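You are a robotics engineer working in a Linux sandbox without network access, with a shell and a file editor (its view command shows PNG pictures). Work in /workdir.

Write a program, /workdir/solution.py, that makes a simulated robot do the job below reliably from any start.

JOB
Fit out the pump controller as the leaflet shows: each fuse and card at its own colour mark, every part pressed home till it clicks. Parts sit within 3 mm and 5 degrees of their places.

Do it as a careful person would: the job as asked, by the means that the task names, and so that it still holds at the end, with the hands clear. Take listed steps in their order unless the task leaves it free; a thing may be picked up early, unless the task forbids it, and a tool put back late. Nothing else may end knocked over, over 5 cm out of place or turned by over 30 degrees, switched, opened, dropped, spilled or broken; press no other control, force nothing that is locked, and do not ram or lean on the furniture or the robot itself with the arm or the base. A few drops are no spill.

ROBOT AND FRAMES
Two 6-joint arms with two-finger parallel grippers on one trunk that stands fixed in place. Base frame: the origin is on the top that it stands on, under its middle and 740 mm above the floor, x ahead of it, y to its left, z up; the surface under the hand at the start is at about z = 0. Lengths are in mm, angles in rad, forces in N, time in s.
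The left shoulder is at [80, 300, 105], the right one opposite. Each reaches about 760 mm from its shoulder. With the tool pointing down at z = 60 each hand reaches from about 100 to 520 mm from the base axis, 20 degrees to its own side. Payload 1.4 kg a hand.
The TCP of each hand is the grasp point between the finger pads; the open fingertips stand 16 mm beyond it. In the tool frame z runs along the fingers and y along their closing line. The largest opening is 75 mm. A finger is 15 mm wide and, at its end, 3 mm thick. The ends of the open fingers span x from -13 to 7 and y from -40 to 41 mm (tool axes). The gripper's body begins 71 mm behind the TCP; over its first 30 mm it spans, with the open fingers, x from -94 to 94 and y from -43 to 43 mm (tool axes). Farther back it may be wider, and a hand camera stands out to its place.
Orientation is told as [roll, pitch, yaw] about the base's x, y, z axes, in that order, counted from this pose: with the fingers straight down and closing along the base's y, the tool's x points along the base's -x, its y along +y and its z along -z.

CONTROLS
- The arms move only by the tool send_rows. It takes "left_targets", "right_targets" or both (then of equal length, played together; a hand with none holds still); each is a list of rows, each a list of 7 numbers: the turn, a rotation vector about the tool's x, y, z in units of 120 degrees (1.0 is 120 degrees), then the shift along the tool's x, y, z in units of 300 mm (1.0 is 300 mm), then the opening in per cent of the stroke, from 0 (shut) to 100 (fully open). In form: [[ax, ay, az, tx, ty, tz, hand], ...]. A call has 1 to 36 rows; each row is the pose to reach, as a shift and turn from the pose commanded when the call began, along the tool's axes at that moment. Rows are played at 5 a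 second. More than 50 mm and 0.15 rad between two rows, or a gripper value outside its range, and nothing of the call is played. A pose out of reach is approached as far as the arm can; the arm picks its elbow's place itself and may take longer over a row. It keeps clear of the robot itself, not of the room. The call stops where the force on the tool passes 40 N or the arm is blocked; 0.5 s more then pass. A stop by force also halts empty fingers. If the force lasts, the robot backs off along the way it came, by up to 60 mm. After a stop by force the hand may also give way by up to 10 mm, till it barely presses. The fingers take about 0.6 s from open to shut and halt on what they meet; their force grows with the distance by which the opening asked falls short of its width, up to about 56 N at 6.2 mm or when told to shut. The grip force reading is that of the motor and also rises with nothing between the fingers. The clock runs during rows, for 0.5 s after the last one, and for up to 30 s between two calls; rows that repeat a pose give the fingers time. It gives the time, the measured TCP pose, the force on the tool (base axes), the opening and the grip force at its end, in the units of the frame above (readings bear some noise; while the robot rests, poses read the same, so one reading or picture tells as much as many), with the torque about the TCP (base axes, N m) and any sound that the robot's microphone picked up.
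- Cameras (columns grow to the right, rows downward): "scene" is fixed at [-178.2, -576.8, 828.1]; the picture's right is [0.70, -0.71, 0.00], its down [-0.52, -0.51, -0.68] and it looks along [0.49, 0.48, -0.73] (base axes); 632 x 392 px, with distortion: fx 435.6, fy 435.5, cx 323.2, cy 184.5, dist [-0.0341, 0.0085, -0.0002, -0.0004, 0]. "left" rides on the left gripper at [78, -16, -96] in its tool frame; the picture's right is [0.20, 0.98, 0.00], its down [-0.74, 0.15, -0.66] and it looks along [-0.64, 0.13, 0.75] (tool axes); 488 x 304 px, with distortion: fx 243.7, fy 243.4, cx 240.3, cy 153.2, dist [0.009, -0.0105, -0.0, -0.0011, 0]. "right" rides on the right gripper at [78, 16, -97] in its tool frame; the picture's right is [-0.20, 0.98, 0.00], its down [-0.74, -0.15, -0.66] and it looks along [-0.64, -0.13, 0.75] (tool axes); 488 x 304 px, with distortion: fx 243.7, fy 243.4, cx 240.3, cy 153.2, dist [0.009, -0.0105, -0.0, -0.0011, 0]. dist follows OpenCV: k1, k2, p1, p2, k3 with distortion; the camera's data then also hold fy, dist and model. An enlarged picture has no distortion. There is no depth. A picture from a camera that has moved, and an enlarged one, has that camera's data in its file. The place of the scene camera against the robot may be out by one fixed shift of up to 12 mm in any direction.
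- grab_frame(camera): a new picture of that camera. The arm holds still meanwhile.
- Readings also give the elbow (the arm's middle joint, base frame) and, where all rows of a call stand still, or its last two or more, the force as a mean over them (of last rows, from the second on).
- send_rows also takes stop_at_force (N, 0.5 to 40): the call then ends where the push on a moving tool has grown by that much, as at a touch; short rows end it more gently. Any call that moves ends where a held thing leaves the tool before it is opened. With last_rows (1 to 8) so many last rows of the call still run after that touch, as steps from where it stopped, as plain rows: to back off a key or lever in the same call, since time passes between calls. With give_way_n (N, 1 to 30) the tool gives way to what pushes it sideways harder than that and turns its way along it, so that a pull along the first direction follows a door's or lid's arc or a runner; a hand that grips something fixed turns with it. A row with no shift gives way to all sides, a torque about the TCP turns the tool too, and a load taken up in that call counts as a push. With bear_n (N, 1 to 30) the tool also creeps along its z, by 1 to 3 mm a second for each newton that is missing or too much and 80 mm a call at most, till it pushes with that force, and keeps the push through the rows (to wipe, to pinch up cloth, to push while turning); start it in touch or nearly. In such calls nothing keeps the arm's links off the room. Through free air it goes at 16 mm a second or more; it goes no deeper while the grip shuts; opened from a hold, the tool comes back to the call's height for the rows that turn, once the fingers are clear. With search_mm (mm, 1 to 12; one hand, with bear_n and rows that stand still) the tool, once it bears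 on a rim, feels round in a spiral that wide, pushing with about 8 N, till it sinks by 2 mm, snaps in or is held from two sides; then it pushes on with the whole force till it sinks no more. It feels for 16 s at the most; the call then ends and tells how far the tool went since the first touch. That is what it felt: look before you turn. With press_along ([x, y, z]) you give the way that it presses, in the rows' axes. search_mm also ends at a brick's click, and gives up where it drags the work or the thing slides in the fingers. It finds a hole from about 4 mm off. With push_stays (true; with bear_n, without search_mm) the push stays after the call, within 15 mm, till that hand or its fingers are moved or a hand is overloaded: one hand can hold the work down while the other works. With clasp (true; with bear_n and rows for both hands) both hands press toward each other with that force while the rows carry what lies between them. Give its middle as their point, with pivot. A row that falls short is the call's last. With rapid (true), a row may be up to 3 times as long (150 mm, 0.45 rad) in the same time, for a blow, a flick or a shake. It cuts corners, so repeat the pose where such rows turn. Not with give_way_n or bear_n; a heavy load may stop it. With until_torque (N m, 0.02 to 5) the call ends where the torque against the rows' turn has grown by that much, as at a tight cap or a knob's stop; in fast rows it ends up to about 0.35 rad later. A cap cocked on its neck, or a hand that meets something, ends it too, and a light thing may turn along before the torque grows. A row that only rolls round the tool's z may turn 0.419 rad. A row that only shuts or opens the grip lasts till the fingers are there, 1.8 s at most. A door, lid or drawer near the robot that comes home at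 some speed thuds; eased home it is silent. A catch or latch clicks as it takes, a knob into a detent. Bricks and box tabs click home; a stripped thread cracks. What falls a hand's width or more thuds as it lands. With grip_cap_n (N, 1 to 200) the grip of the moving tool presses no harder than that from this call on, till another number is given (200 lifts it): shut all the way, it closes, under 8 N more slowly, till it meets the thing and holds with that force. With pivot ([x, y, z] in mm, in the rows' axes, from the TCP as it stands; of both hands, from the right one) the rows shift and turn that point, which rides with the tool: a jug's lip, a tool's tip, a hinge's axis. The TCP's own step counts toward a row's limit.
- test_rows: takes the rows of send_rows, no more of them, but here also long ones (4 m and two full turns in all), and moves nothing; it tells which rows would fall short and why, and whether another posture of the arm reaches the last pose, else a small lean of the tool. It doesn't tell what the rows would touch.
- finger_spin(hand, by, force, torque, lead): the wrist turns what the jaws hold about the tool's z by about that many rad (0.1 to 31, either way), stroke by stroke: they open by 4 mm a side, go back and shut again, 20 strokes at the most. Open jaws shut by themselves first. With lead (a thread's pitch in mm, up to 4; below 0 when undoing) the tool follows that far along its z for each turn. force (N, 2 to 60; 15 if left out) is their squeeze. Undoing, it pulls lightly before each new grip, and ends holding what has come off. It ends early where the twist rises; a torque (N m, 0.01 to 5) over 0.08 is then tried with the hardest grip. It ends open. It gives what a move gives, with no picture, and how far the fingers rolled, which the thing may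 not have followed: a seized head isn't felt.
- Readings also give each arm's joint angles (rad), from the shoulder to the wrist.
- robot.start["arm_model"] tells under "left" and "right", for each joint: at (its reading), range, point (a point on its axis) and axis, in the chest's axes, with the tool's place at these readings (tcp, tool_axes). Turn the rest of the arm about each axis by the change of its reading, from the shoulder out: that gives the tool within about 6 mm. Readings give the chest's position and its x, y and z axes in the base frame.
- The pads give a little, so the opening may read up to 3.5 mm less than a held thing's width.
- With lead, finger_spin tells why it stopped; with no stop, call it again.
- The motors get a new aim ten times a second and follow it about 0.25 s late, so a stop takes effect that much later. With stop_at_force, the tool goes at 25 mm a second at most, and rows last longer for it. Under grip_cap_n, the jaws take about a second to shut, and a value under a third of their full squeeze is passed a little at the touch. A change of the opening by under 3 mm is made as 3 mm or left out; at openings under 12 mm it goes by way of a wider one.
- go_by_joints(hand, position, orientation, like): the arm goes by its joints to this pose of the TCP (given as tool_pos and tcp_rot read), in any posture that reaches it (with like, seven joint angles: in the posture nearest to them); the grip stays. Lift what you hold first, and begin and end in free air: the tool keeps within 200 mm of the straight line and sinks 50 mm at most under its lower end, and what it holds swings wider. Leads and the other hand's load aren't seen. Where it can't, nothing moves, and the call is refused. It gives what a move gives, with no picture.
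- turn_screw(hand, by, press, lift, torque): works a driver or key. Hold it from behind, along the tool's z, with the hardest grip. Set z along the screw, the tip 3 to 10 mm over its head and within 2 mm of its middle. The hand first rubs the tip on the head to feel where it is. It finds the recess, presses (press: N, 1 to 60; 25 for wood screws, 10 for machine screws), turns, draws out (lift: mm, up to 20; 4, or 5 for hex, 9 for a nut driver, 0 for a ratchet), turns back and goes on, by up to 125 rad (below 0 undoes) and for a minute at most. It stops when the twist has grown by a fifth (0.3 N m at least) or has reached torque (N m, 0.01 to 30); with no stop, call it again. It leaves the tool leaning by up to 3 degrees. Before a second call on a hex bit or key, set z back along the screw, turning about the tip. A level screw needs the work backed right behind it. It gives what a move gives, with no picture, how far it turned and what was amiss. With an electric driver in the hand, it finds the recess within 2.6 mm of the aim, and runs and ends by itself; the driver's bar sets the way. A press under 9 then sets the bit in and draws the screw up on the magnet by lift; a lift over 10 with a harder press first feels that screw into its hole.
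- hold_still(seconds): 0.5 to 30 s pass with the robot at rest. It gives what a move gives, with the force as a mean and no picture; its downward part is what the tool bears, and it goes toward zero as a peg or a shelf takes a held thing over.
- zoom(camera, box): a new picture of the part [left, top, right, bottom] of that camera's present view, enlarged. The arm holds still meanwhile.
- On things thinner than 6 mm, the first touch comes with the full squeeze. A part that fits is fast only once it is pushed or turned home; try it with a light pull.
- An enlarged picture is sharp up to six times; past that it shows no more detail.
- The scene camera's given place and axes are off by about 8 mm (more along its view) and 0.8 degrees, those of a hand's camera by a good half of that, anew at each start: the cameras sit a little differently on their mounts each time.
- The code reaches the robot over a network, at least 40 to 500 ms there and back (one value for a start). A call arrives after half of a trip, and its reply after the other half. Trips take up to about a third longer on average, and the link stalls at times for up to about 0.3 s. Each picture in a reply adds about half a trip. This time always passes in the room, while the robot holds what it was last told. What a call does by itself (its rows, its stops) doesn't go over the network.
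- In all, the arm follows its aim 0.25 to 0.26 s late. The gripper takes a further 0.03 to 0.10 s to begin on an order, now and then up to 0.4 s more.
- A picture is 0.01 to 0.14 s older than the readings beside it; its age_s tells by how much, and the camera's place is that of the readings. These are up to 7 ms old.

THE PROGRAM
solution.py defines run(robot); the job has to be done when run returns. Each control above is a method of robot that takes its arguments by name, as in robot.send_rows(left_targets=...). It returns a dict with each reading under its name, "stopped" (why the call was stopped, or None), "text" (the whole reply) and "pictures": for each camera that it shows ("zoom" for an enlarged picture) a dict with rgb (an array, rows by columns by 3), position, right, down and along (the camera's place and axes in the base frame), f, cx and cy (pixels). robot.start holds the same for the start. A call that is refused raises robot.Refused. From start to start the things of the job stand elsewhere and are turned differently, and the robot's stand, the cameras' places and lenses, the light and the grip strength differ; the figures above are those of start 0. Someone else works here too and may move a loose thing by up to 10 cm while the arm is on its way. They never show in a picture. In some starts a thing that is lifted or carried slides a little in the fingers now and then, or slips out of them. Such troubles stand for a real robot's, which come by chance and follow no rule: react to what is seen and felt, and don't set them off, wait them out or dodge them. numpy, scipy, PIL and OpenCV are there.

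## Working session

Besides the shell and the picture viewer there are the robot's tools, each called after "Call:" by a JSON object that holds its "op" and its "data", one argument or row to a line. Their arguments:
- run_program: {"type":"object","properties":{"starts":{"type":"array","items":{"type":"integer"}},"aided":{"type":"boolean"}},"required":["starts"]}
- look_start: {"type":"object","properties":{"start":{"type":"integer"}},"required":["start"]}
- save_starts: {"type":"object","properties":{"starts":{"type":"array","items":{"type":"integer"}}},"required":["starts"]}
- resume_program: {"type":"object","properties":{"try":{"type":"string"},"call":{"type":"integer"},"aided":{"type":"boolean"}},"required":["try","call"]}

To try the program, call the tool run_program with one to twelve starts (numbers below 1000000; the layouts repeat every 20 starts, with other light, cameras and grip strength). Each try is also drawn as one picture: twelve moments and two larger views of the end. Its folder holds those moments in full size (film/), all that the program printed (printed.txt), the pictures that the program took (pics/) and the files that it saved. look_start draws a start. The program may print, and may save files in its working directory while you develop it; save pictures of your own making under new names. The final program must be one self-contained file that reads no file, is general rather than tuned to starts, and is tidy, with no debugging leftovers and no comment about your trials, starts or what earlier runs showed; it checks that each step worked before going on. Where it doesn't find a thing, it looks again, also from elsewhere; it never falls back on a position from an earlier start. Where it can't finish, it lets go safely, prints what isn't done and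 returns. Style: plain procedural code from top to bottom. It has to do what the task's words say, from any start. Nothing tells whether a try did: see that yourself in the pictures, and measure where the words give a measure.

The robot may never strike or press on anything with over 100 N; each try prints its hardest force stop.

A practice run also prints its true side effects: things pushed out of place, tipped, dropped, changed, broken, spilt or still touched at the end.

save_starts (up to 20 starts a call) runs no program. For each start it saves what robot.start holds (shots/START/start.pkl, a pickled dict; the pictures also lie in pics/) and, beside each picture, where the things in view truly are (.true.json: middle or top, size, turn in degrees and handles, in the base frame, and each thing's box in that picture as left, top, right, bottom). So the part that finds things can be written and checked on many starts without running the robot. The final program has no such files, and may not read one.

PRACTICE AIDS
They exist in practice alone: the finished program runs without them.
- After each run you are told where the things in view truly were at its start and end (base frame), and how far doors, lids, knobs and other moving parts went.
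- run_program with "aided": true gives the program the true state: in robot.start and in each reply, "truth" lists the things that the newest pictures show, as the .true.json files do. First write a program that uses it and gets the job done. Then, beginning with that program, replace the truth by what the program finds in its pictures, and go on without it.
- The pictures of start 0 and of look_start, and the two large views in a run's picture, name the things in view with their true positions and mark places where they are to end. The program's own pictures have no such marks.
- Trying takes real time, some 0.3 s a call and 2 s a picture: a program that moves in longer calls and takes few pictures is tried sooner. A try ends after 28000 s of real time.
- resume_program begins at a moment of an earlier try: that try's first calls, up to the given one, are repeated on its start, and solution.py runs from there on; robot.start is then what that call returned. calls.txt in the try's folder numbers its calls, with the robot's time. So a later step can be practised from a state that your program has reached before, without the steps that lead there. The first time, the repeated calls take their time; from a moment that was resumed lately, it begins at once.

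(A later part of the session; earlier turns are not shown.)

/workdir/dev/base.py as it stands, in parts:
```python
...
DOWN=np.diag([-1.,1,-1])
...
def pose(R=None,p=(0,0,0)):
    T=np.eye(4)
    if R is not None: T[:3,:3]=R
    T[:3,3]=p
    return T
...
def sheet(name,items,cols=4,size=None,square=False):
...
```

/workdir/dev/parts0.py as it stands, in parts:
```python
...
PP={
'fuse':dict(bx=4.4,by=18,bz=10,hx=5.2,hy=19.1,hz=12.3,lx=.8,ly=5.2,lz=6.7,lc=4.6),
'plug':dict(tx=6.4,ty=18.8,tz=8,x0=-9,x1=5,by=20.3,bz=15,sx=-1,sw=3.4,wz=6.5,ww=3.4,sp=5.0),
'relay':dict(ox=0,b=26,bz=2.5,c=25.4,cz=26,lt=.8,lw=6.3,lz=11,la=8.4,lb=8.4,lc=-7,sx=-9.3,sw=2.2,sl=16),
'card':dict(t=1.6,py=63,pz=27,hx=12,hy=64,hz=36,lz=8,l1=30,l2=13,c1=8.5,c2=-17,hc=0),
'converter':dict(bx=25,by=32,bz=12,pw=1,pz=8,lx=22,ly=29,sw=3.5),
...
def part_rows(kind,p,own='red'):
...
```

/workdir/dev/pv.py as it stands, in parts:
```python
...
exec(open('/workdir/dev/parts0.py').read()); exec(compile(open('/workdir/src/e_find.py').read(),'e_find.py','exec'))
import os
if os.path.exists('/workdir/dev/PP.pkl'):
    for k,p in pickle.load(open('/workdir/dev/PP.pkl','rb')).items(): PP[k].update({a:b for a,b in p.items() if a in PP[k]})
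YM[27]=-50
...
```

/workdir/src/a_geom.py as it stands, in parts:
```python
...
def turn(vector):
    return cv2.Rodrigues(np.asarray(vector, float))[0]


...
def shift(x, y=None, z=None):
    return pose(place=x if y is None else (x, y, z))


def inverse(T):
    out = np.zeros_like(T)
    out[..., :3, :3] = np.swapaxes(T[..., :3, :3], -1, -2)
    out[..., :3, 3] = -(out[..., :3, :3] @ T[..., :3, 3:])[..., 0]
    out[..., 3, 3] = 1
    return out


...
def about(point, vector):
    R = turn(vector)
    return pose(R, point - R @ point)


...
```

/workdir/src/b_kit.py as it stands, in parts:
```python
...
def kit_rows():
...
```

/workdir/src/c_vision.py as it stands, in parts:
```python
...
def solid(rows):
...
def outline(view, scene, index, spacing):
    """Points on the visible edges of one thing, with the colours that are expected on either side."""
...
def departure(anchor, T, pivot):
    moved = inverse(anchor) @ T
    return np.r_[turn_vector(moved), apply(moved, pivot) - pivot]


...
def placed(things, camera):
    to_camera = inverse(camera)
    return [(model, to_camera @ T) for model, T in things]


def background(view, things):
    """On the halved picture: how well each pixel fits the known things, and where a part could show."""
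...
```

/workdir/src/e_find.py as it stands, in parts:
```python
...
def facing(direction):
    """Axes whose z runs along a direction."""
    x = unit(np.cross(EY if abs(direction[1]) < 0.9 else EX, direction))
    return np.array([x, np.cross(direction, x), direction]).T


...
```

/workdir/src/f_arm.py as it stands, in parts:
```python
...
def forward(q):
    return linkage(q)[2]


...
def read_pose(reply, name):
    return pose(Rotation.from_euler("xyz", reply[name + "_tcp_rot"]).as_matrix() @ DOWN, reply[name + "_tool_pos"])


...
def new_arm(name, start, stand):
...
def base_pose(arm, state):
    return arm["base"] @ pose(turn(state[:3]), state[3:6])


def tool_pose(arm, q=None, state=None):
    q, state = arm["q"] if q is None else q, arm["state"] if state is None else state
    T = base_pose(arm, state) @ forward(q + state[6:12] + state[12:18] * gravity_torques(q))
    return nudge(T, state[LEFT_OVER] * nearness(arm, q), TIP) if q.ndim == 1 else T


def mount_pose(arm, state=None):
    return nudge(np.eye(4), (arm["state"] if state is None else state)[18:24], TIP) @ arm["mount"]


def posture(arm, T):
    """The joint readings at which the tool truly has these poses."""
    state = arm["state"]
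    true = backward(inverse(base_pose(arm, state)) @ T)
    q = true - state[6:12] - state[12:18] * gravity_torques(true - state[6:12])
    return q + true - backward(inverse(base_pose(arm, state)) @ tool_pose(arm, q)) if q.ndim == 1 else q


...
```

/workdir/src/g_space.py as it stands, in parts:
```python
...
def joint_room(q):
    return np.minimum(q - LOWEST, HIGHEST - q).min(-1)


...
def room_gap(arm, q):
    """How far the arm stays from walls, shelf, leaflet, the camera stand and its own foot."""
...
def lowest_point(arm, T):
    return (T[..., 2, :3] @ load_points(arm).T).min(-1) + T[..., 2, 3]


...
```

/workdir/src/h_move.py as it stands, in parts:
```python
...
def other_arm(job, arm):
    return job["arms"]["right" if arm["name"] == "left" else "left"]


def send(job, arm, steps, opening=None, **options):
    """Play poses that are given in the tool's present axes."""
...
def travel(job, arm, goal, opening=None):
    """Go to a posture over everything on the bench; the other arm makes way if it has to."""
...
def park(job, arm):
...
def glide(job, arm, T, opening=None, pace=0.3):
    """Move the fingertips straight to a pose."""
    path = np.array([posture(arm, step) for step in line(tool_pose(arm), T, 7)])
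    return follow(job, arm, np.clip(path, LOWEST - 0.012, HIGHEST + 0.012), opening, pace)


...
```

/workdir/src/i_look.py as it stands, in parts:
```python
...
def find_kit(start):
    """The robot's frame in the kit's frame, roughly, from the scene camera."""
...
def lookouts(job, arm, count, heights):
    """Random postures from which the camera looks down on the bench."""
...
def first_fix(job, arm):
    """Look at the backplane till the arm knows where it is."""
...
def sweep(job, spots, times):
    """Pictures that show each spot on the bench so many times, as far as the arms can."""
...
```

```bash
cd /workdir; cat > src/d_parts.py <<'E'
# ---------------------------------------------------------------- the parts, as boxes
# A part's frame has its origin where it meets the top of its socket, and the kit's axes once it is fitted.

exec(open("/workdir/dev/parts0.py").read())


def skin(model, step):
    """Points all over a model's boxes."""
    points = []
    for low, high in zip(model["lo"][model["hard"]], model["hi"][model["hard"]]):
        ticks = [np.linspace(a, b, int(np.ceil((b - a) / step)) + 1) if b - a > 1.3 else [(a + b) / 2] for a, b in zip(low, high)]
        grid = np.stack(np.meshgrid(*ticks), -1).reshape(-1, 3)
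        points.append(grid[(np.minimum(grid - low, high - grid) < 0.7).any(1)])
    return np.concatenate(points)


def part_model(name):
    """Twins are the turns that leave a part as it is; mistakes are those that a picture may confuse with it."""
    kind = name.split()[-1]
    model = solid(part_rows(kind, PP[kind], name.split()[0]))
    middle, half = model["middle"], pose(turn(np.pi * EZ))
    mistakes = {"relay": [pose(turn(k * np.pi / 2 * EZ)) for k in (1, 2, 3)], "fuse": [about(middle, np.pi * EY)],
                "cooler": [about(middle, np.pi * EY)], "plug": [about(middle, np.pi * axis) for axis in (EX, EZ)]}
    return dict(model, kind=kind, skin=skin(model, 5), twins=[np.eye(4), half][:1 + (kind in ("fuse", "cooler"))],
                mistakes=mistakes.get(kind, [about(middle, np.pi * EZ)]))


ORDER = (["wireless", "converter", "processor", "cooler"] + [colour + " fuse" for colour in FUSE_COLOURS]
         + ["plug"] * 4 + ["relay"] * 4 + [colour + " card" for colour in CARD_COLOURS])
MODELS = {name: part_model(name) for name in ORDER}
KIT = solid(kit_rows())
GROUND = {key: KIT[key][KIT["hard"]] for key in ("lo", "hi")}
E
cat >> src/i_look.py <<'E'


def viewpoint(job, place, taken, arms=None):
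    """An arm and a posture for a close look at a place, from another side than the lines of sight taken before."""
    ways = np.array([turn(bearing * DEG * EZ) @ turn(slope * DEG * EY) @ -EZ for slope in (12, 30, 48) for bearing in range(0, 360, 30)])
    axes = np.array([facing(way) @ turn(spin * DEG * EZ) @ turn(-0.3 * EX) for way in ways for spin in range(0, 360, 20)])
    ways, best = np.repeat(ways, 18, 0), None
    for arm, distance in itertools.product(arms or job["arms"].values(), (200, 260)):
        cameras = np.tile(np.eye(4), (len(axes), 1, 1))
        cameras[:, :3, :3], cameras[:, :3, 3] = axes, place - distance * ways
        T = cameras @ inverse(mount_pose(arm))
        q = posture(arm, T)
        cost = np.abs(q - arm["q"]).max(1) * 0.3 + 2 * (1 + ways[:, 2]) + distance / 100
        cost += sum(4 * np.exp(-np.sum((ways - way) ** 2, 1) / 0.5) for way in taken)
        cost[(joint_room(q) < 0.03) | (lowest_point(arm, T) < TRAVEL_HEIGHT - 12) | (room_gap(arm, q) < 12)] = np.inf
        if np.isfinite(cost.min()) and (best is None or cost.min() < best[0]):
            best = cost.min(), arm, q[cost.argmin()], ways[cost.argmin()]
    return best and best[1:]


def close_look(job, place, span, taken, subject=None):
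    """An enlarged picture of a place; its line of sight is added to those taken."""
    found = viewpoint(job, place, taken)
    if found is None:
        return None
    arm, q, way = found
    taken.append(way)
    return photograph(job, arm, place, span, subject) if travel(job, arm, q, 0) else None


def new_job(robot):
    start = robot.start
    stand = find_kit(start)
    lenses = {name: dict(f=start["pictures"][name]["f"], c=np.array([start["pictures"][name][key] for key in ("cx", "cy")])) for name in SIDES}
    return dict(robot=robot, arms={name: new_arm(name, start, stand) for name in SIDES}, lenses=lenses, chance=np.random.default_rng(1),
                parts=[dict(name=name, model=MODELS[name], T=None) for name in ORDER])


def calibrate(job):
    for arm in job["arms"].values():
        park(job, arm)
    for arm in job["arms"].values():
        for _ in range(3):
            if measure_mount(job, arm):
                break
            travel(job, arm, job["chance"].permutation(lookouts(job, arm, 5000, (180, 260))[0])[0])
        if not first_fix(job, arm):
            return False
        park(job, arm)
    return True


def bench_spots():
    spots = np.array(list(itertools.product(range(-225, 206, 30), range(-515, 486, 30), [15])), float)
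    return spots[(np.abs(spots[:, 0]) > 70) | (np.abs(spots[:, 1]) > 130)]
E
cat > dev/hooks.py <<'E'


# ---- development hooks
import pickle, time, sys, os, traceback, resource
np.set_printoptions(precision=2, suppress=True, linewidth=200)
_LOG = dict(calls=0, t=0.0, file=None, pics=0, truth={}, wall=time.time())


def note(*items):
    if _LOG["file"] is None:
        _LOG["file"] = open("notes.txt", "w") if "/runs/" in os.getcwd() or os.environ.get("NOTEFILE") or not os.getcwd().startswith("/workdir/dev") else sys.stdout
    print("%4d %6.1f p%d" % (_LOG["calls"], _LOG["t"], _LOG["pics"]), *["%.2f" % x if isinstance(x, (float, np.floating)) else x for x in items], file=_LOG["file"], flush=True)


class Logged:
    def __init__(self, robot):
        self.robot, self.start, self.Refused = robot, robot.start, robot.Refused
        self.file = open("log.pk", "wb")
        pickle.dump(robot.start, self.file)

    def __getattr__(self, name):
        def call(**k):
            r = getattr(self.robot, name)(**k)
            _LOG["calls"] += 1
            _LOG["t"] = r.get("time_s", _LOG["t"])
            _LOG["pics"] += name == "zoom"
            for t in r.get("truth", []):
                _LOG["truth"][t["name"], tuple(t["centre"])] = t
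            pickle.dump((name, k, r), self.file)
            self.file.flush()
            if r.get("stopped"):
                note("STOPPED", r["stopped"])
            return r
        return call


def keep(name, thing):
    pickle.dump(thing, open(name + ".pk", "wb"))


def slim(view):
    out = {k: v for k, v in view.items() if k in ("rgb", "f", "c", "camera", "up", "fixed")}
    out["gain"] = view["image"].mean((0, 1)) / (view["rgb"].mean((0, 1)) / 255)
    out["robot"] = [({k: m[k] for k in ("lo", "hi", "colour")}, T) for m, T in view["robot"]]
    out["n"] = _LOG["pics"]
    return out


_run = run


def run(robot):
    try:
        _run(Logged(robot))
    except Exception:
        note(traceback.format_exc())
        print(traceback.format_exc()[-600:])
    note("cpu", time.process_time(), "wall", time.time() - _LOG["wall"], "MB", resource.getrusage(resource.RUSAGE_SELF).ru_maxrss / 1024)
E
cat > build.py <<'E'
import sys,glob,re
main=sys.argv[1] if len(sys.argv)>1 else None
files=sorted(f for f in glob.glob('/workdir/src/*.py') if not(main and main!='final' and f.endswith('z_main.py')))
s='\n\n'.join(open(f).read() for f in files)
if main=='final':
    s=re.sub(r'(?m)^ *(note|snap)\(.*\n','',s)
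else:
    s='import os\nos.environ["OPENBLAS_NUM_THREADS"]=os.environ["OMP_NUM_THREADS"]="1"\n'+s
    if main: s+='\n\n'+open(main).read()
    s+=open('/workdir/dev/hooks.py').read()
open('/workdir/solution.py','w').write(s); compile(s,'solution.py','exec'); print(len(s.splitlines()),'lines')
E
cat > dev/x1.py <<'E'
def run(robot):
    job = new_job(robot)
    calibrate(job)
    views = sweep(job, bench_spots(), 2)
    keep("sweep", [slim(v) for v in views]); del views
    keep("arms", job["arms"])
    stand = job["arms"]["left"]["base"] @ inverse(job["arms"]["left"]["foot"])
    ym = np.mean([300 * SIDES[a["name"]] - base_pose(a, a["state"])[1, 3] for a in job["arms"].values()]); ym = round(ym / 50) * 50
    note("ymat", ym)
    out = []; count = {}
    for (n, c), t in sorted(_LOG["truth"].items(), key=lambda k: -k[0][1][1]):
        kind = [k for k in ("converter", "wireless", "processor", "cooler", "fuse", "plug", "relay", "card") if k in n][0]
        count[kind] = count.get(kind, 0) + 1
        if kind == "fuse" or count[kind] > 2: continue
        P = np.array(c) - (330, ym, 0); taken = []
        for k in range(4 if kind not in ("plug", "relay") else 3):
            v = close_look(job, P, np.linalg.norm(t["size"]) * 1.2 + 25, taken)
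            if v is not None: out.append((n, P, slim(v)))
    keep("close", out); keep("arms2", job["arms"])
    arm = job["arms"]["right"]; park(job, other_arm(job, arm))
    T = pose(DOWN, (0, -150, 100))
    travel(job, arm, posture(arm, T))
    for k in range(8):
        T = T @ shift(job["chance"].normal(0, 1.0 if k % 2 else 8, 3)); glide(job, arm, T)
        for i in range(5):
            note("settle", k, i, departure(T, tool_pose(arm), TIP) / ([DEG] * 3 + [1] * 3), (arm["q"] - posture(arm, T)) * 1e3)
            send(job, arm, [inverse(forward(arm["q"])) @ forward(posture(arm, T)) if k < 6 else np.eye(4)] * (2 if k < 4 else 5))
E
python build.py dev/x1.py; cat > dev/lib.py <<'E'
import sys,glob,os
os.environ["OPENBLAS_NUM_THREADS"]="1"
sys.path.insert(0,'/workdir/dev')
from base import sheet
for f in sorted(glob.glob('/workdir/src/*.py')): exec(compile(open(f).read(),f,'exec'))
if 'run' not in dir(): run=None
exec(open('/workdir/dev/hooks.py').read())
def load(f): return pickle.load(open(f,'rb'))
def calls(run):
    f=open(f'/workdir/runs/{run}/log.pk','rb'); out=[]
    try:
        while True: out.append(pickle.load(f))
    except (EOFError,pickle.UnpicklingError): return out
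def fat(s,extra=[]):
    v=dict(s); v['image']=cv2.GaussianBlur(s['rgb'].astype(np.float32)/255,(0,0),0.7)*np.float32(s['gain'])
    v['robot']=[(dict(m,corners=m['lo'][:,None]+CORNERS*(m['hi']-m['lo'])[:,None]),T) for m,T in s['robot']]
    v['things']=[(KIT,np.eye(4))]+v['robot']+extra; background(v,v['things']); return v
def draw(view,things,S=1,others=[]):
    im=cv2.resize(view['rgb'],None,fx=S,fy=S,interpolation=cv2.INTER_CUBIC); sc=placed(list(things)+list(others),view['camera'])
    for i in range(len(things)):
        for u,v in outline(view,sc,i,2)['pixels']: cv2.circle(im,(int((u+.5)*S),int((v+.5)*S)),0,(255,255,0) if i%2==0 else (255,0,255))
    return im
def myname(n):
    for k in MODELS:
        if all(w in n for w in k.split()): return k
E
cd dev; cat > t.py <<'E'
from lib import *
class Fake:
    Refused=Exception
    def __init__(s,n):
        s.start=load(f'../shots/{n}/start.pkl'); s.T={h:read_pose(s.start,h) for h in SIDES}; s.t=0; s.w={h:75 for h in SIDES}
    def send_rows(s,**k):
        for h in SIDES:
            if h+'_targets' in k:
                R=np.array(k[h+'_targets']); P=[np.eye(4)]+[pose(turn(r[:3]*120*DEG),r[3:6]*300) for r in R]; assert len(R)<=36
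                for a,b in zip(P,P[1:]): d,an=gap(a,b); assert d<50 and an*DEG<.15,(d,an)
                s.T[h]=s.T[h]@P[-1]; s.t+=.2*len(R)+.8; s.w[h]=R[-1,6]*.75
        r=dict(stopped=None,time_s=s.t)
        for h in SIDES: r.update({h+'_tool_pos':s.T[h][:3,3],h+'_tcp_rot':Rotation.from_matrix(s.T[h][:3,:3]@DOWN).as_euler('xyz'),h+'_width':s.w[h]})
        return r
for n in(7,4,2,18):
    job=new_job(Fake(n)); t=time.time(); cnt=[]
    def photograph(job,arm,*a): arm['fixes']+=1; cnt.append(arm['name'][0]); return 1
    measure_mount=lambda j,a:True
    print([park(job,a) for a in job['arms'].values()],calibrate(job),job['robot'].t); sweep(job,bench_spots(),2); print(''.join(cnt),job['robot'].t,time.time()-t)
    print([close_look(job,np.array(P,float),50,[]) for P in((150,400,10),(-200,350,10),(-200,-300,10),(180,-400,10))])
E
python t.py
```

```text
1410 linesTraceback (most recent call last):
  File "/workdir/dev/t.py", line 19, in <module>
    print([park(job,a) for a in job['arms'].values()],calibrate(job),job['robot'].t); sweep(job,bench_spots(),2); print(''.join(cnt),job['robot'].t,time.time()-t)
                                                      ~~~~~~~~~^^^^^
  File "/workdir/src/i_look.py", line 278, in calibrate
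    if measure_mount(job, arm):
       ~~~~~~~~~~~~~^^^^^^^^^^
  File "/workdir/src/i_look.py", line 67, in measure_mount
    shots.append((view_of(job["robot"].zoom(camera=arm["name"], box=[120, 60, 370, 216])["pictures"]["zoom"]), arm["width"]))
                          ^^^^^^^^^^^^^^^^^
AttributeError: 'Fake' object has no attribute 'zoom'
```

```bash
cd /workdir/dev; sed -i 's/^from lib import \*/exec(open("lib.py").read())/' t.py; sed -n '/^class Fake/,/return r$/p' t.py > fake.py; python t.py
```

```text
[True, True] True 48.4
lllrrrlllllllllllllrrrrrrrrrrrrrrrrr 131.00000000000003 0.7624547481536865
[1, 1, 1, 1]
[True, True] True 45.400000000000006
lllrrrlllllrrrrrrrrrrrrrrrrrrrrrrrrr 130.20000000000002 0.7844521999359131
[1, 1, 1, 1]
[True, True] True 54.20000000000001
lllrrrlllllllllllllllllllrrrrrrrrrrr 140.59999999999997 0.7648797035217285
[1, 1, 1, 1]
[True, True] True 45.00000000000001
lllrrrlllllllllrrrrrrrrrrrrrrrrrrrrr 131.6 0.7787644863128662
[1, 1, 1, 1]
```

Call:
{"op": "run_program", "data": {
  "starts": [4,2,8,12],
  "aided": true
}}

```text
start 4: the program ran to its end; ended at 348 s after 199 calls; force stops 0; side effects: none; picture: runs/010_start4/film.png
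truly, at the start (base frame, mm): converter module middle [369.0, 115.0, 18.0], turned 177.0 degrees; wireless module middle [294.0, 54.0, 16.0], turned -157.0 degrees; processor module middle [467.0, -1.0, 17.0], turned 170.0 degrees; finned cooler middle [134.0, 84.0, 11.0], turned -76.0 degrees; red blade fuse middle [308.0, -585.0, 11.0], turned -80.0 degrees; yellow blade fuse middle [341.0, -468.0, 11.0], turned 52.0 degrees; blue blade fuse middle [352.0, -612.0, 11.0], turned -45.0 degrees; green blade fuse middle [284.0, -503.0, 11.0], turned 178.0 degrees; terminal plug middle [209.0, -397.0, 15.0], turned 30.0 degrees; terminal plug middle [391.0, -656.0, 7.0], turned 102.0 degrees; terminal plug middle [253.0, -691.0, 7.0], turned 64.0 degrees; terminal plug middle [349.0, -544.0, 15.0], turned -90.0 degrees; cube relay middle [504.0, -412.0, 21.0], turned 111.0 degrees; cube relay middle [487.0, -513.0, 21.0], turned 156.0 degrees; cube relay middle [395.0, -554.0, 29.0], turned -90.0 degrees; cube relay middle [425.0, -509.0, 21.0], turned 138.0 degrees
truly, at the end (base frame, mm): converter module middle [369.0, 115.0, 18.0], turned 177.0 degrees; wireless module middle [294.0, 54.0, 16.0], turned -157.0 degrees; processor module middle [467.0, -1.0, 17.0], turned 170.0 degrees; finned cooler middle [134.0, 84.0, 11.0], turned -76.0 degrees; red blade fuse middle [308.0, -585.0, 11.0], turned -80.0 degrees; yellow blade fuse middle [341.0, -468.0, 11.0], turned 52.0 degrees; blue blade fuse middle [352.0, -612.0, 11.0], turned -45.0 degrees; green blade fuse middle [284.0, -503.0, 11.0], turned 178.0 degrees; terminal plug middle [209.0, -397.0, 15.0], turned 30.0 degrees; terminal plug middle [391.0, -656.0, 7.0], turned 102.0 degrees; terminal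 plug middle [349.0, -544.0, 15.0], turned -90.0 degrees; cube relay middle [504.0, -412.0, 21.0], turned 111.0 degrees; cube relay middle [487.0, -513.0, 21.0], turned 156.0 degrees; cube relay middle [395.0, -554.0, 29.0], turned -90.0 degrees; cube relay middle [425.0, -509.0, 21.0], turned 138.0 degrees; red output card middle [331.0, -28.0, 32.0], turned -90.0 degrees

start 2: the program ran to its end; ended at 339 s after 202 calls; force stops 0; side effects: none; picture: runs/010_start2/film.png
truly, at the start (base frame, mm): converter module middle [515.0, 401.0, 18.0], turned -30.0 degrees; wireless module middle [220.0, 515.0, 16.0], turned 75.0 degrees; processor module middle [442.0, 448.0, 20.0], turned 180.0 degrees; finned cooler middle [113.0, 458.0, 11.0], turned 87.0 degrees; red blade fuse middle [303.0, -150.0, 11.0], turned 180.0 degrees; yellow blade fuse middle [355.0, -64.0, 11.0], turned 29.0 degrees; blue blade fuse middle [344.0, -200.0, 11.0], turned 30.0 degrees; green blade fuse middle [352.0, -106.0, 11.0], turned -45.0 degrees; terminal plug middle [172.0, -60.0, 7.0], turned 73.0 degrees; terminal plug middle [377.0, -262.0, 7.0], turned -45.0 degrees; terminal plug middle [182.0, -194.0, 7.0], turned -40.0 degrees; terminal plug middle [239.0, -83.0, 15.0], turned -89.0 degrees; cube relay middle [491.0, 137.0, 21.0], turned -153.0 degrees; cube relay middle [444.0, -75.0, 21.0], turned 145.0 degrees; cube relay middle [442.0, -145.0, 21.0], turned 136.0 degrees; cube relay middle [489.0, -131.0, 21.0], turned 103.0 degrees
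truly, at the end (base frame, mm): converter module middle [515.0, 401.0, 18.0], turned -30.0 degrees; wireless module middle [220.0, 515.0, 16.0], turned 75.0 degrees; processor module middle [442.0, 448.0, 20.0], turned 180.0 degrees; finned cooler middle [113.0, 458.0, 11.0], turned 87.0 degrees; red blade fuse middle [303.0, -150.0, 11.0], turned 180.0 degrees; yellow blade fuse middle [355.0, -64.0, 11.0], turned 29.0 degrees; blue blade fuse middle [344.0, -200.0, 11.0], turned 30.0 degrees; green blade fuse middle [352.0, -106.0, 11.0], turned -45.0 degrees; terminal plug middle [377.0, -262.0, 7.0], turned -45.0 degrees; terminal plug middle [182.0, -194.0, 7.0], turned -40.0 degrees; terminal plug middle [239.0, -83.0, 15.0], turned -89.0 degrees; cube relay middle [491.0, 137.0, 21.0], turned -153.0 degrees; cube relay middle [444.0, -75.0, 21.0], turned 145.0 degrees; cube relay middle [442.0, -145.0, 21.0], turned 136.0 degrees; cube relay middle [489.0, -131.0, 21.0], turned 103.0 degrees; red output card middle [331.0, 372.0, 32.0], turned -90.0 degrees

start 8: the program ran to its end; ended at 363 s after 201 calls; force stops 0; side effects: none; picture: runs/010_start8/film.png
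truly, at the start (base frame, mm): converter module middle [479.0, 263.0, 18.0], turned -74.0 degrees; wireless module middle [205.0, 289.0, 11.0], turned 24.0 degrees; processor module middle [483.0, 210.0, 17.0], turned -177.0 degrees; finned cooler middle [321.0, 272.0, 20.0], turned -90.0 degrees; red blade fuse middle [343.0, -411.0, 11.0], turned -89.0 degrees; yellow blade fuse middle [345.0, -244.0, 11.0], turned -36.0 degrees; blue blade fuse middle [379.0, -504.0, 3.0], turned 48.0 degrees; green blade fuse middle [235.0, -363.0, 11.0], turned 119.0 degrees; terminal plug middle [301.0, -238.0, 15.0], turned 28.0 degrees; terminal plug middle [179.0, -402.0, 7.0], turned -103.0 degrees; terminal plug middle [174.0, -357.0, 7.0], turned 103.0 degrees; terminal plug middle [172.0, -306.0, 7.0], turned 124.0 degrees; cube relay middle [456.0, -71.0, 21.0], turned -178.0 degrees; cube relay middle [395.0, -298.0, 29.0], turned -90.0 degrees; cube relay middle [444.0, -328.0, 21.0], turned -132.0 degrees; cube relay middle [452.0, -278.0, 21.0], turned 173.0 degrees
truly, at the end (base frame, mm): converter module middle [479.0, 263.0, 18.0], turned -74.0 degrees; wireless module middle [205.0, 289.0, 11.0], turned 24.0 degrees; processor module middle [483.0, 210.0, 17.0], turned -177.0 degrees; red blade fuse middle [343.0, -411.0, 11.0], turned -89.0 degrees; yellow blade fuse middle [345.0, -244.0, 11.0], turned -36.0 degrees; blue blade fuse middle [379.0, -504.0, 3.0], turned 48.0 degrees; green blade fuse middle [235.0, -363.0, 11.0], turned 119.0 degrees; terminal plug middle [301.0, -238.0, 15.0], turned 28.0 degrees; terminal plug middle [179.0, -402.0, 7.0], turned -103.0 degrees; terminal plug middle [174.0, -357.0, 7.0], turned 103.0 degrees; terminal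 plug middle [172.0, -306.0, 7.0], turned 124.0 degrees; cube relay middle [456.0, -71.0, 21.0], turned -178.0 degrees; cube relay middle [395.0, -298.0, 29.0], turned -90.0 degrees; cube relay middle [444.0, -328.0, 21.0], turned -132.0 degrees; cube relay middle [452.0, -278.0, 21.0], turned 173.0 degrees; red output card middle [327.0, 220.0, 17.0], turned -175.0 degrees

start 12: the program ran to its end; ended at 407 s after 207 calls; force stops 0; side effects: none; picture: runs/010_start12/film.png
truly, at the start (base frame, mm): converter module middle [492.0, 325.0, 18.0], turned -167.0 degrees; wireless module middle [304.0, 332.0, 16.0], turned -129.0 degrees; processor module middle [367.0, 327.0, 18.0], turned 96.0 degrees; finned cooler middle [203.0, 354.0, 11.0], turned -151.0 degrees; red blade fuse middle [349.0, -336.0, 11.0], turned -96.0 degrees; blue blade fuse middle [259.0, -459.0, 3.0], turned 86.0 degrees; green blade fuse middle [347.0, -287.0, 11.0], turned -52.0 degrees; terminal plug middle [193.0, -161.0, 8.0], turned 49.0 degrees; terminal plug middle [187.0, -384.0, 7.0], turned -175.0 degrees; terminal plug middle [381.0, -463.0, 7.0], turned -10.0 degrees; terminal plug middle [338.0, -493.0, 7.0], turned -21.0 degrees; cube relay middle [456.0, -244.0, 21.0], turned 125.0 degrees; cube relay middle [436.0, -313.0, 21.0], turned 112.0 degrees; cube relay middle [503.0, -313.0, 21.0], turned 170.0 degrees; cube relay middle [395.0, -408.0, 29.0], turned -90.0 degrees; red output card middle [308.0, 151.0, 22.0], turned 174.0 degrees
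truly, at the end (base frame, mm): converter module middle [492.0, 325.0, 18.0], turned -167.0 degrees; processor module middle [367.0, 327.0, 18.0], turned 96.0 degrees; finned cooler middle [203.0, 354.0, 11.0], turned -151.0 degrees; red blade fuse middle [349.0, -336.0, 11.0], turned -96.0 degrees; yellow blade fuse middle [325.0, -242.0, 20.0], turned -90.0 degrees; blue blade fuse middle [259.0, -459.0, 3.0], turned 86.0 degrees; green blade fuse middle [347.0, -287.0, 11.0], turned -52.0 degrees; terminal plug middle [193.0, -161.0, 8.0], turned 49.0 degrees; terminal plug middle [187.0, -384.0, 7.0], turned -175.0 degrees; terminal plug middle [381.0, -463.0, 7.0], turned -10.0 degrees; terminal plug middle [338.0, -493.0, 7.0], turned -21.0 degrees; cube relay middle [456.0, -244.0, 21.0], turned 125.0 degrees; cube relay middle [436.0, -313.0, 21.0], turned 112.0 degrees; cube relay middle [503.0, -313.0, 21.0], turned 170.0 degrees; cube relay middle [395.0, -408.0, 29.0], turned -90.0 degrees; yellow input card middle [461.0, 203.0, 12.0], turned -156.0 degrees
```

```bash
cd /workdir; cut -c1-130 runs/010_start4/notes.txt | awk 'NR<24 || NR%5==0' | grep -v settle | head -50; grep settle runs/010_start4/notes.txt | cut -c13-150;  for s in 2 8 12; do grep -E "mount|False|STOP|cpu|ymat" runs/010_start$s/notes.txt | cut -c1-120| grep -v " 0.00 0 "; done
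```

```text
   8    8.9 p3 mount left 0.66 [-0.01 -0.    0.    0.32  0.37  0.57]
  10   16.0 p4 fix left True 0.64 1154 64.31 [ 1.86 -3.16 -4.66] [-15.32 -15.09  18.3 ]
  12   22.8 p5 fix left True 0.61 1019 10.50 [-2.25 -1.06 -0.66] [-0.26  0.58 -2.75]
  14   25.9 p6 fix left True 0.64 740 4.34 [-0.17 -0.13  0.09] [ 1.63 -1.47  0.79]
  21   34.6 p9 mount right 0.52 [ 0.   -0.    0.01  2.36  4.97 -6.44]
  23   39.8 p10 fix right True 0.65 1117 58.64 [ 0.91  0.18 -0.08] [-0.37  8.87  1.7 ]
  25   45.7 p11 fix right True 0.68 1165 12.98 [0.33 1.5  0.66] [-4.51 -3.7  -1.21]
  27   52.0 p12 fix right True 0.62 1227 6.90 [ 1.76 -0.62  0.23] [-1.71  3.48  4.64]
  30   62.0 p13 fix left True 0.61 441 5.00 [ 0.36 -0.57 -0.12] [3.32 1.53 1.43]
  32   69.0 p14 fix left True 0.59 248 3.12 [ 0.45  0.1  -0.2 ] [-0.23  1.55  0.14]
  34   71.1 p15 fix left True 0.60 562 2.20 [-0.15 -0.13 -0.14] [ 0.64 -0.37  0.02]
  36   73.1 p16 fix left True 0.59 835 2.00 [0.2  0.14 0.03] [-0.74 -0.15  0.01]
  38   75.7 p17 fix left True 0.51 326 2.51 [ 0.21 -0.21  0.39] [0.99 1.36 0.12]
  41   84.7 p18 fix right True 0.74 579 5.19 [ 0.31  0.44 -0.04] [-1.75  1.6   1.76]
  43   87.3 p19 fix right True 0.64 811 2.74 [-0.14 -0.2  -0.07] [ 0.96 -0.49  0.68]
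  45   90.4 p20 fix right True 0.65 687 3.80 [-0.19 -0.41  0.18] [ 3.11 -0.1   1.11]
  47   93.0 p21 fix right True 0.63 669 2.48 [ 0.09 -0.08 -0.13] [ 0.65 -0.39  0.71]
  49   95.1 p22 fix right True 0.63 748 2.54 [ 0.03 -0.24  0.08] [1.14 1.   0.65]
  51   97.3 p23 fix right True 0.68 722 1.80 [ 0.06 -0.02  0.05] [-0.41  0.63  0.38]
  53  100.3 p24 fix right True 0.60 799 2.60 [ 0.16  0.14 -0.11] [-1.06  0.97  0.57]
  55  102.5 p25 fix right True 0.63 623 2.18 [ 0.02 -0.12 -0.11] [ 0.15 -0.18  0.17]
  57  104.9 p26 fix right True 0.57 651 2.20 [0.1  0.28 0.12] [-1.61  0.17  0.13]
  59  106.9 p27 fix right True 0.64 764 1.84 [-0.21 -0.09 -0.17] [ 0.07 -0.85  0.45]
  63  111.2 p29 fix right False 0.00 0 2.34 [0. 0. 0.] [ 0. -0.  0.]
  73  129.3 p34 fix right True 0.61 755 2.15 [0.02 0.02 0.05] [ 0.42 -0.29 -0.  ]
  83  143.4 p39 fix right True 0.53 362 2.23 [-0.29  0.23 -0.05] [-0.88 -0.89 -0.08]
  91  155.7 p43 fix left True 0.60 602 7.49 [ 0.13  0.1  -0.23] [ 0.03  0.9  -1.01]
 104  188.7 p48 fix right False 0.17 10 6.58 [-0.06  0.06  0.03] [-0.17 -0.1  -0.22]
 115  209.5 p53 fix right True 0.52 695 6.59 [-0.07  0.31  0.07] [ 0.65 -0.01 -0.78]
 126  232.2 p58 fix left True 0.50 439 4.95 [ 0.07 -0.06 -0.13] [-0.1   0.27 -0.28]
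 137  254.6 p63 fix right True 0.72 156 5.82 [ 0.13 -0.12 -0.19] [ 0.37  0.03 -0.32]
 147  270.7 p68 fix right True 0.41 568 7.73 [-0.   -0.1   0.08] [ 0.33  1.44 -0.76]
p69 settle 0 0 [ 0.05 -0.08 -0.17  0.18  0.37  1.52] [ 1.53 -2.42  8.81 -8.03  0.45 -1.49]
p69 settle 0 1 [ 0.05  0.03 -0.06  0.71 -0.05 -0.26] [-0.06 -2.41  2.03  0.63  1.05 -1.07]
p69 settle 0 2 [ 0.06  0.03 -0.17  0.41  0.16 -0.16] [ 1.08 -1.61  1.45  0.42  1.08 -1.93]
p69 settle 0 3 [ 0.05 -0.25 -0.17 -1.15 -1.16 -1.89] [-2.11  0.54 -8.95  3.92 -0.37 -5.16]
p69 settle 0 4 [-0.29 -0.08 -0.06  0.39 -0.28  0.54] [-3.86 -0.84  2.94 -1.9  -5.16 -4.89]
p69 settle 1 0 [ 0.11  0.14  0.06 -0.08 -0.52 -0.41] [-0.19  2.59 -4.38  3.62  2.52  0.82]
p69 settle 1 1 [-0.07  0.03  0.17  0.19  0.33  0.69] [-0.17  0.04  2.75 -1.99 -1.01  2.82]
p69 settle 1 2 [-0.07  0.03  0.17  0.19  0.43  0.69] [ 0.12 -0.07  2.89 -2.02 -1.02  3.11]
p69 settle 1 3 [-0.07  0.03  0.17  0.4   0.12  0.69] [-0.93 -0.46  3.38 -2.11 -0.98  2.06]
p69 settle 1 4 [ 0.22  0.14 -0.11  0.21  0.58  0.58] [ 4.14 -0.16  2.97 -1.58  4.38  2.15]
p69 settle 2 0 [ 0.1  -0.47 -0.06 -0.48 -0.9  -2.64] [-2.37 -6.05 -4.36  1.84 -0.69 -3.45]
p69 settle 2 1 [ 0.05 -0.19 -0.17 -0.83  0.14 -0.91] [ 1.41 -0.82 -3.14  0.46 -0.19 -1.64]
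p69 settle 2 2 [-0.06  0.03 -0.12  0.52  0.16  0.53] [-0.22 -1.22  3.73 -1.6  -0.88 -2.24]
p69 settle 2 3 [-0.06  0.03 -0.06  0.73  0.16  0.53] [-0.54 -1.91  4.59 -1.77 -0.9  -1.55]
p69 settle 2 4 [-0.06  0.03 -0.12 -0.38  0.27  0.43] [ 0.85  1.97 -0.65 -0.41 -0.91 -1.16]
p69 settle 3 0 [-0.07  0.03  0.23 -0.94  0.88 -0.03] [ 2.27  3.54 -4.43  1.8  -1.09  6.25]
p69 settle 3 1 [-0.06  0.04 -0.12 -0.63  0.27 -0.13] [ 1.13  2.8  -3.91  2.04 -0.87 -0.89]
p69 settle 3 2 [-0.06  0.04 -0.12 -0.33 -0.34 -0.13] [-0.87  2.38 -3.38  1.94 -0.81 -2.88]
p69 settle 3 3 [-0.06  0.04 -0.12 -0.33 -0.34 -0.13] [-0.87  2.38 -3.38  1.94 -0.81 -2.88]
p69 settle 3 4 [ 0.11  0.03 -0.    0.07 -0.88 -0.63] [-1.51  0.65 -3.23  2.61  2.01 -1.52]
p69 settle 4 0 [ 0.09  0.11  0.17  0.27  0.38 -0.03] [1.6  0.17 0.01 1.26 1.92 4.6 ]
p69 settle 4 1 [-0.08 -0.12  0.17  0.42  0.    0.15] [-1.78 -2.98  3.84 -2.49 -1.92  1.19]
p69 settle 4 2 [-0.08 -0.12  0.06  0.22  0.51  0.15] [ 0.17 -2.81  3.64 -2.45 -1.91  1.14]
p69 settle 4 3 [-0.07 -0.11 -0.23  0.32  0.21  0.14] [-0.08 -3.09  3.97 -2.48 -1.77 -4.11]
p69 settle 4 4 [ 0.03 -0.23 -0.12 -1.4  -0.42 -1.07] [-0.1   1.29 -6.51  1.16 -0.43 -2.14]
p69 settle 5 0 [0.09 0.22 0.23 1.12 0.22 1.19] [ 0.6  -0.55  6.1  -2.15  2.47  4.62]
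p69 settle 5 1 [-0.08 -0.11 -0.12 -0.35  0.46  0.15] [ 0.9  -0.75  1.17 -2.01 -1.83 -1.13]
p69 settle 5 2 [-0.08  0.11  0.06  0.3   0.25  0.38] [-0.08  0.99  0.67  0.61 -0.83  0.92]
p69 settle 5 3 [-0.08 -0.    0.06  0.18 -0.05  0.37] [-1.16 -0.13  1.63 -1.15 -1.32 -0.18]
p69 settle 5 4 [-0.08 -0.    0.06 -0.02 -0.26 -0.43] [-1.6   0.59 -2.43  2.19 -1.31 -0.62]
p69 settle 6 0 [ 0.22 -0.16 -0.23 -1.73  1.39  0.57] [ 7.67  1.11  0.49 -5.4   2.76  3.64]
p69 settle 6 1 [ 0.22 -0.16 -0.23 -1.73  1.49  0.67] [ 7.97  1.03  0.98 -5.81  2.76  3.94]
p69 settle 6 2 [ 0.22 -0.16 -0.23 -1.73  1.39  0.67] [ 7.67  1.14  0.85 -5.79  2.76  3.64]
p69 settle 6 3 [ 0.22 -0.16 -0.23 -1.63  1.39  0.67] [ 7.59  0.77  1.3  -5.87  2.77  3.55]
p69 settle 6 4 [ 0.22 -0.16 -0.23 -1.63  1.39  0.67] [ 7.59  0.77  1.3  -5.87  2.77  3.55]
p69 settle 7 0 [ 0.11  0.13 -0.17 -0.3  -1.13 -0.13] [-1.29  3.62 -4.51  2.43  2.55 -4.28]
p69 settle 7 1 [ 0.11  0.18  0.06  0.12 -1.74 -0.12] [-3.88  3.9  -4.63  3.23  2.8  -2.86]
p69 settle 7 2 [ 0.11  0.18  0.06  0.12 -1.74 -0.12] [-3.88  3.9  -4.63  3.23  2.8  -2.86]
p69 settle 7 3 [ 0.11  0.18  0.06  0.12 -1.74 -0.12] [-3.88  3.9  -4.63  3.23  2.8  -2.86]
p69 settle 7 4 [ 0.11  0.18  0.06  0.12 -1.74 -0.12] [-3.88  3.9  -4.63  3.23  2.8  -2.86]
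   8    8.7 p3 mount left 0.64 [-0.   -0.   -0.    1.71 -1.68 -4.04]
  22   38.8 p9 mount right 0.66 [ 0.01 -0.01  0.01 -0.71 -1.78 -2.68]
  90  143.0 p42 ymat 150
 130  228.5 p61 fix left False 0.32 186 5.79 [ 0.2   0.01 -0.16] [-0.01  0.02  0.  ]
 142  253.4 p66 fix left False 0.34 431 5.92 [ 0.17  0.15 -0.17] [-0.76 -0.24 -0.03]
 202  338.9 p70 cpu 15.19 wall 394.33 MB 343.86
   8    9.6 p3 mount left 0.67 [-0.   -0.    0.   -0.7  -4.19  1.23]
  21   40.0 p9 mount right 0.65 [ 0.01  0.    0.   -2.34 -2.87  3.67]
  27   56.8 p12 fix right False 0.36 1204 4.95 [-0.81  0.5   0.81] [-4.42  1.03  1.25]
  91  157.4 p43 ymat -50
 201  362.9 p70 cpu 15.95 wall 419.06 MB 341.36
   8   10.1 p3 mount left 0.64 [-0.01 -0.01 -0.    1.55  0.08 -0.89]
  21   42.5 p9 mount right 0.58 [ 0.01 -0.    0.    0.66 -2.07 -9.63]
  89  163.9 p42 ymat -50
 149  313.5 p68 fix left False 0.35 410 6.00 [-0.02 -0.1   0.07] [ 1.26 -0.31  0.35]
 207  407.3 p72 cpu 16.63 wall 446.63 MB 346.88
```

```bash
cd /workdir/dev; cat > t.py <<'E'
from lib import *
C=[(s,)+c for s in(2,4,8,12) for c in load(f'../runs/010_start{s}/close.pk')]
def show(f,keys,size=270,cols=7):
    it=[(f'{i} {c[0]}',c[3]['rgb']) for k in keys for i,c in enumerate(C) if k in c[1]]; sheet(f,it,cols,(size,size),True)
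show('../v/a.png',['wireless','processor'],235,8); show('../v/b.png',['converter','cooler','card'],235,8); show('../v/c.png',['plug','relay'],235,8)
E
python t.py
```

```text
(no output)
```

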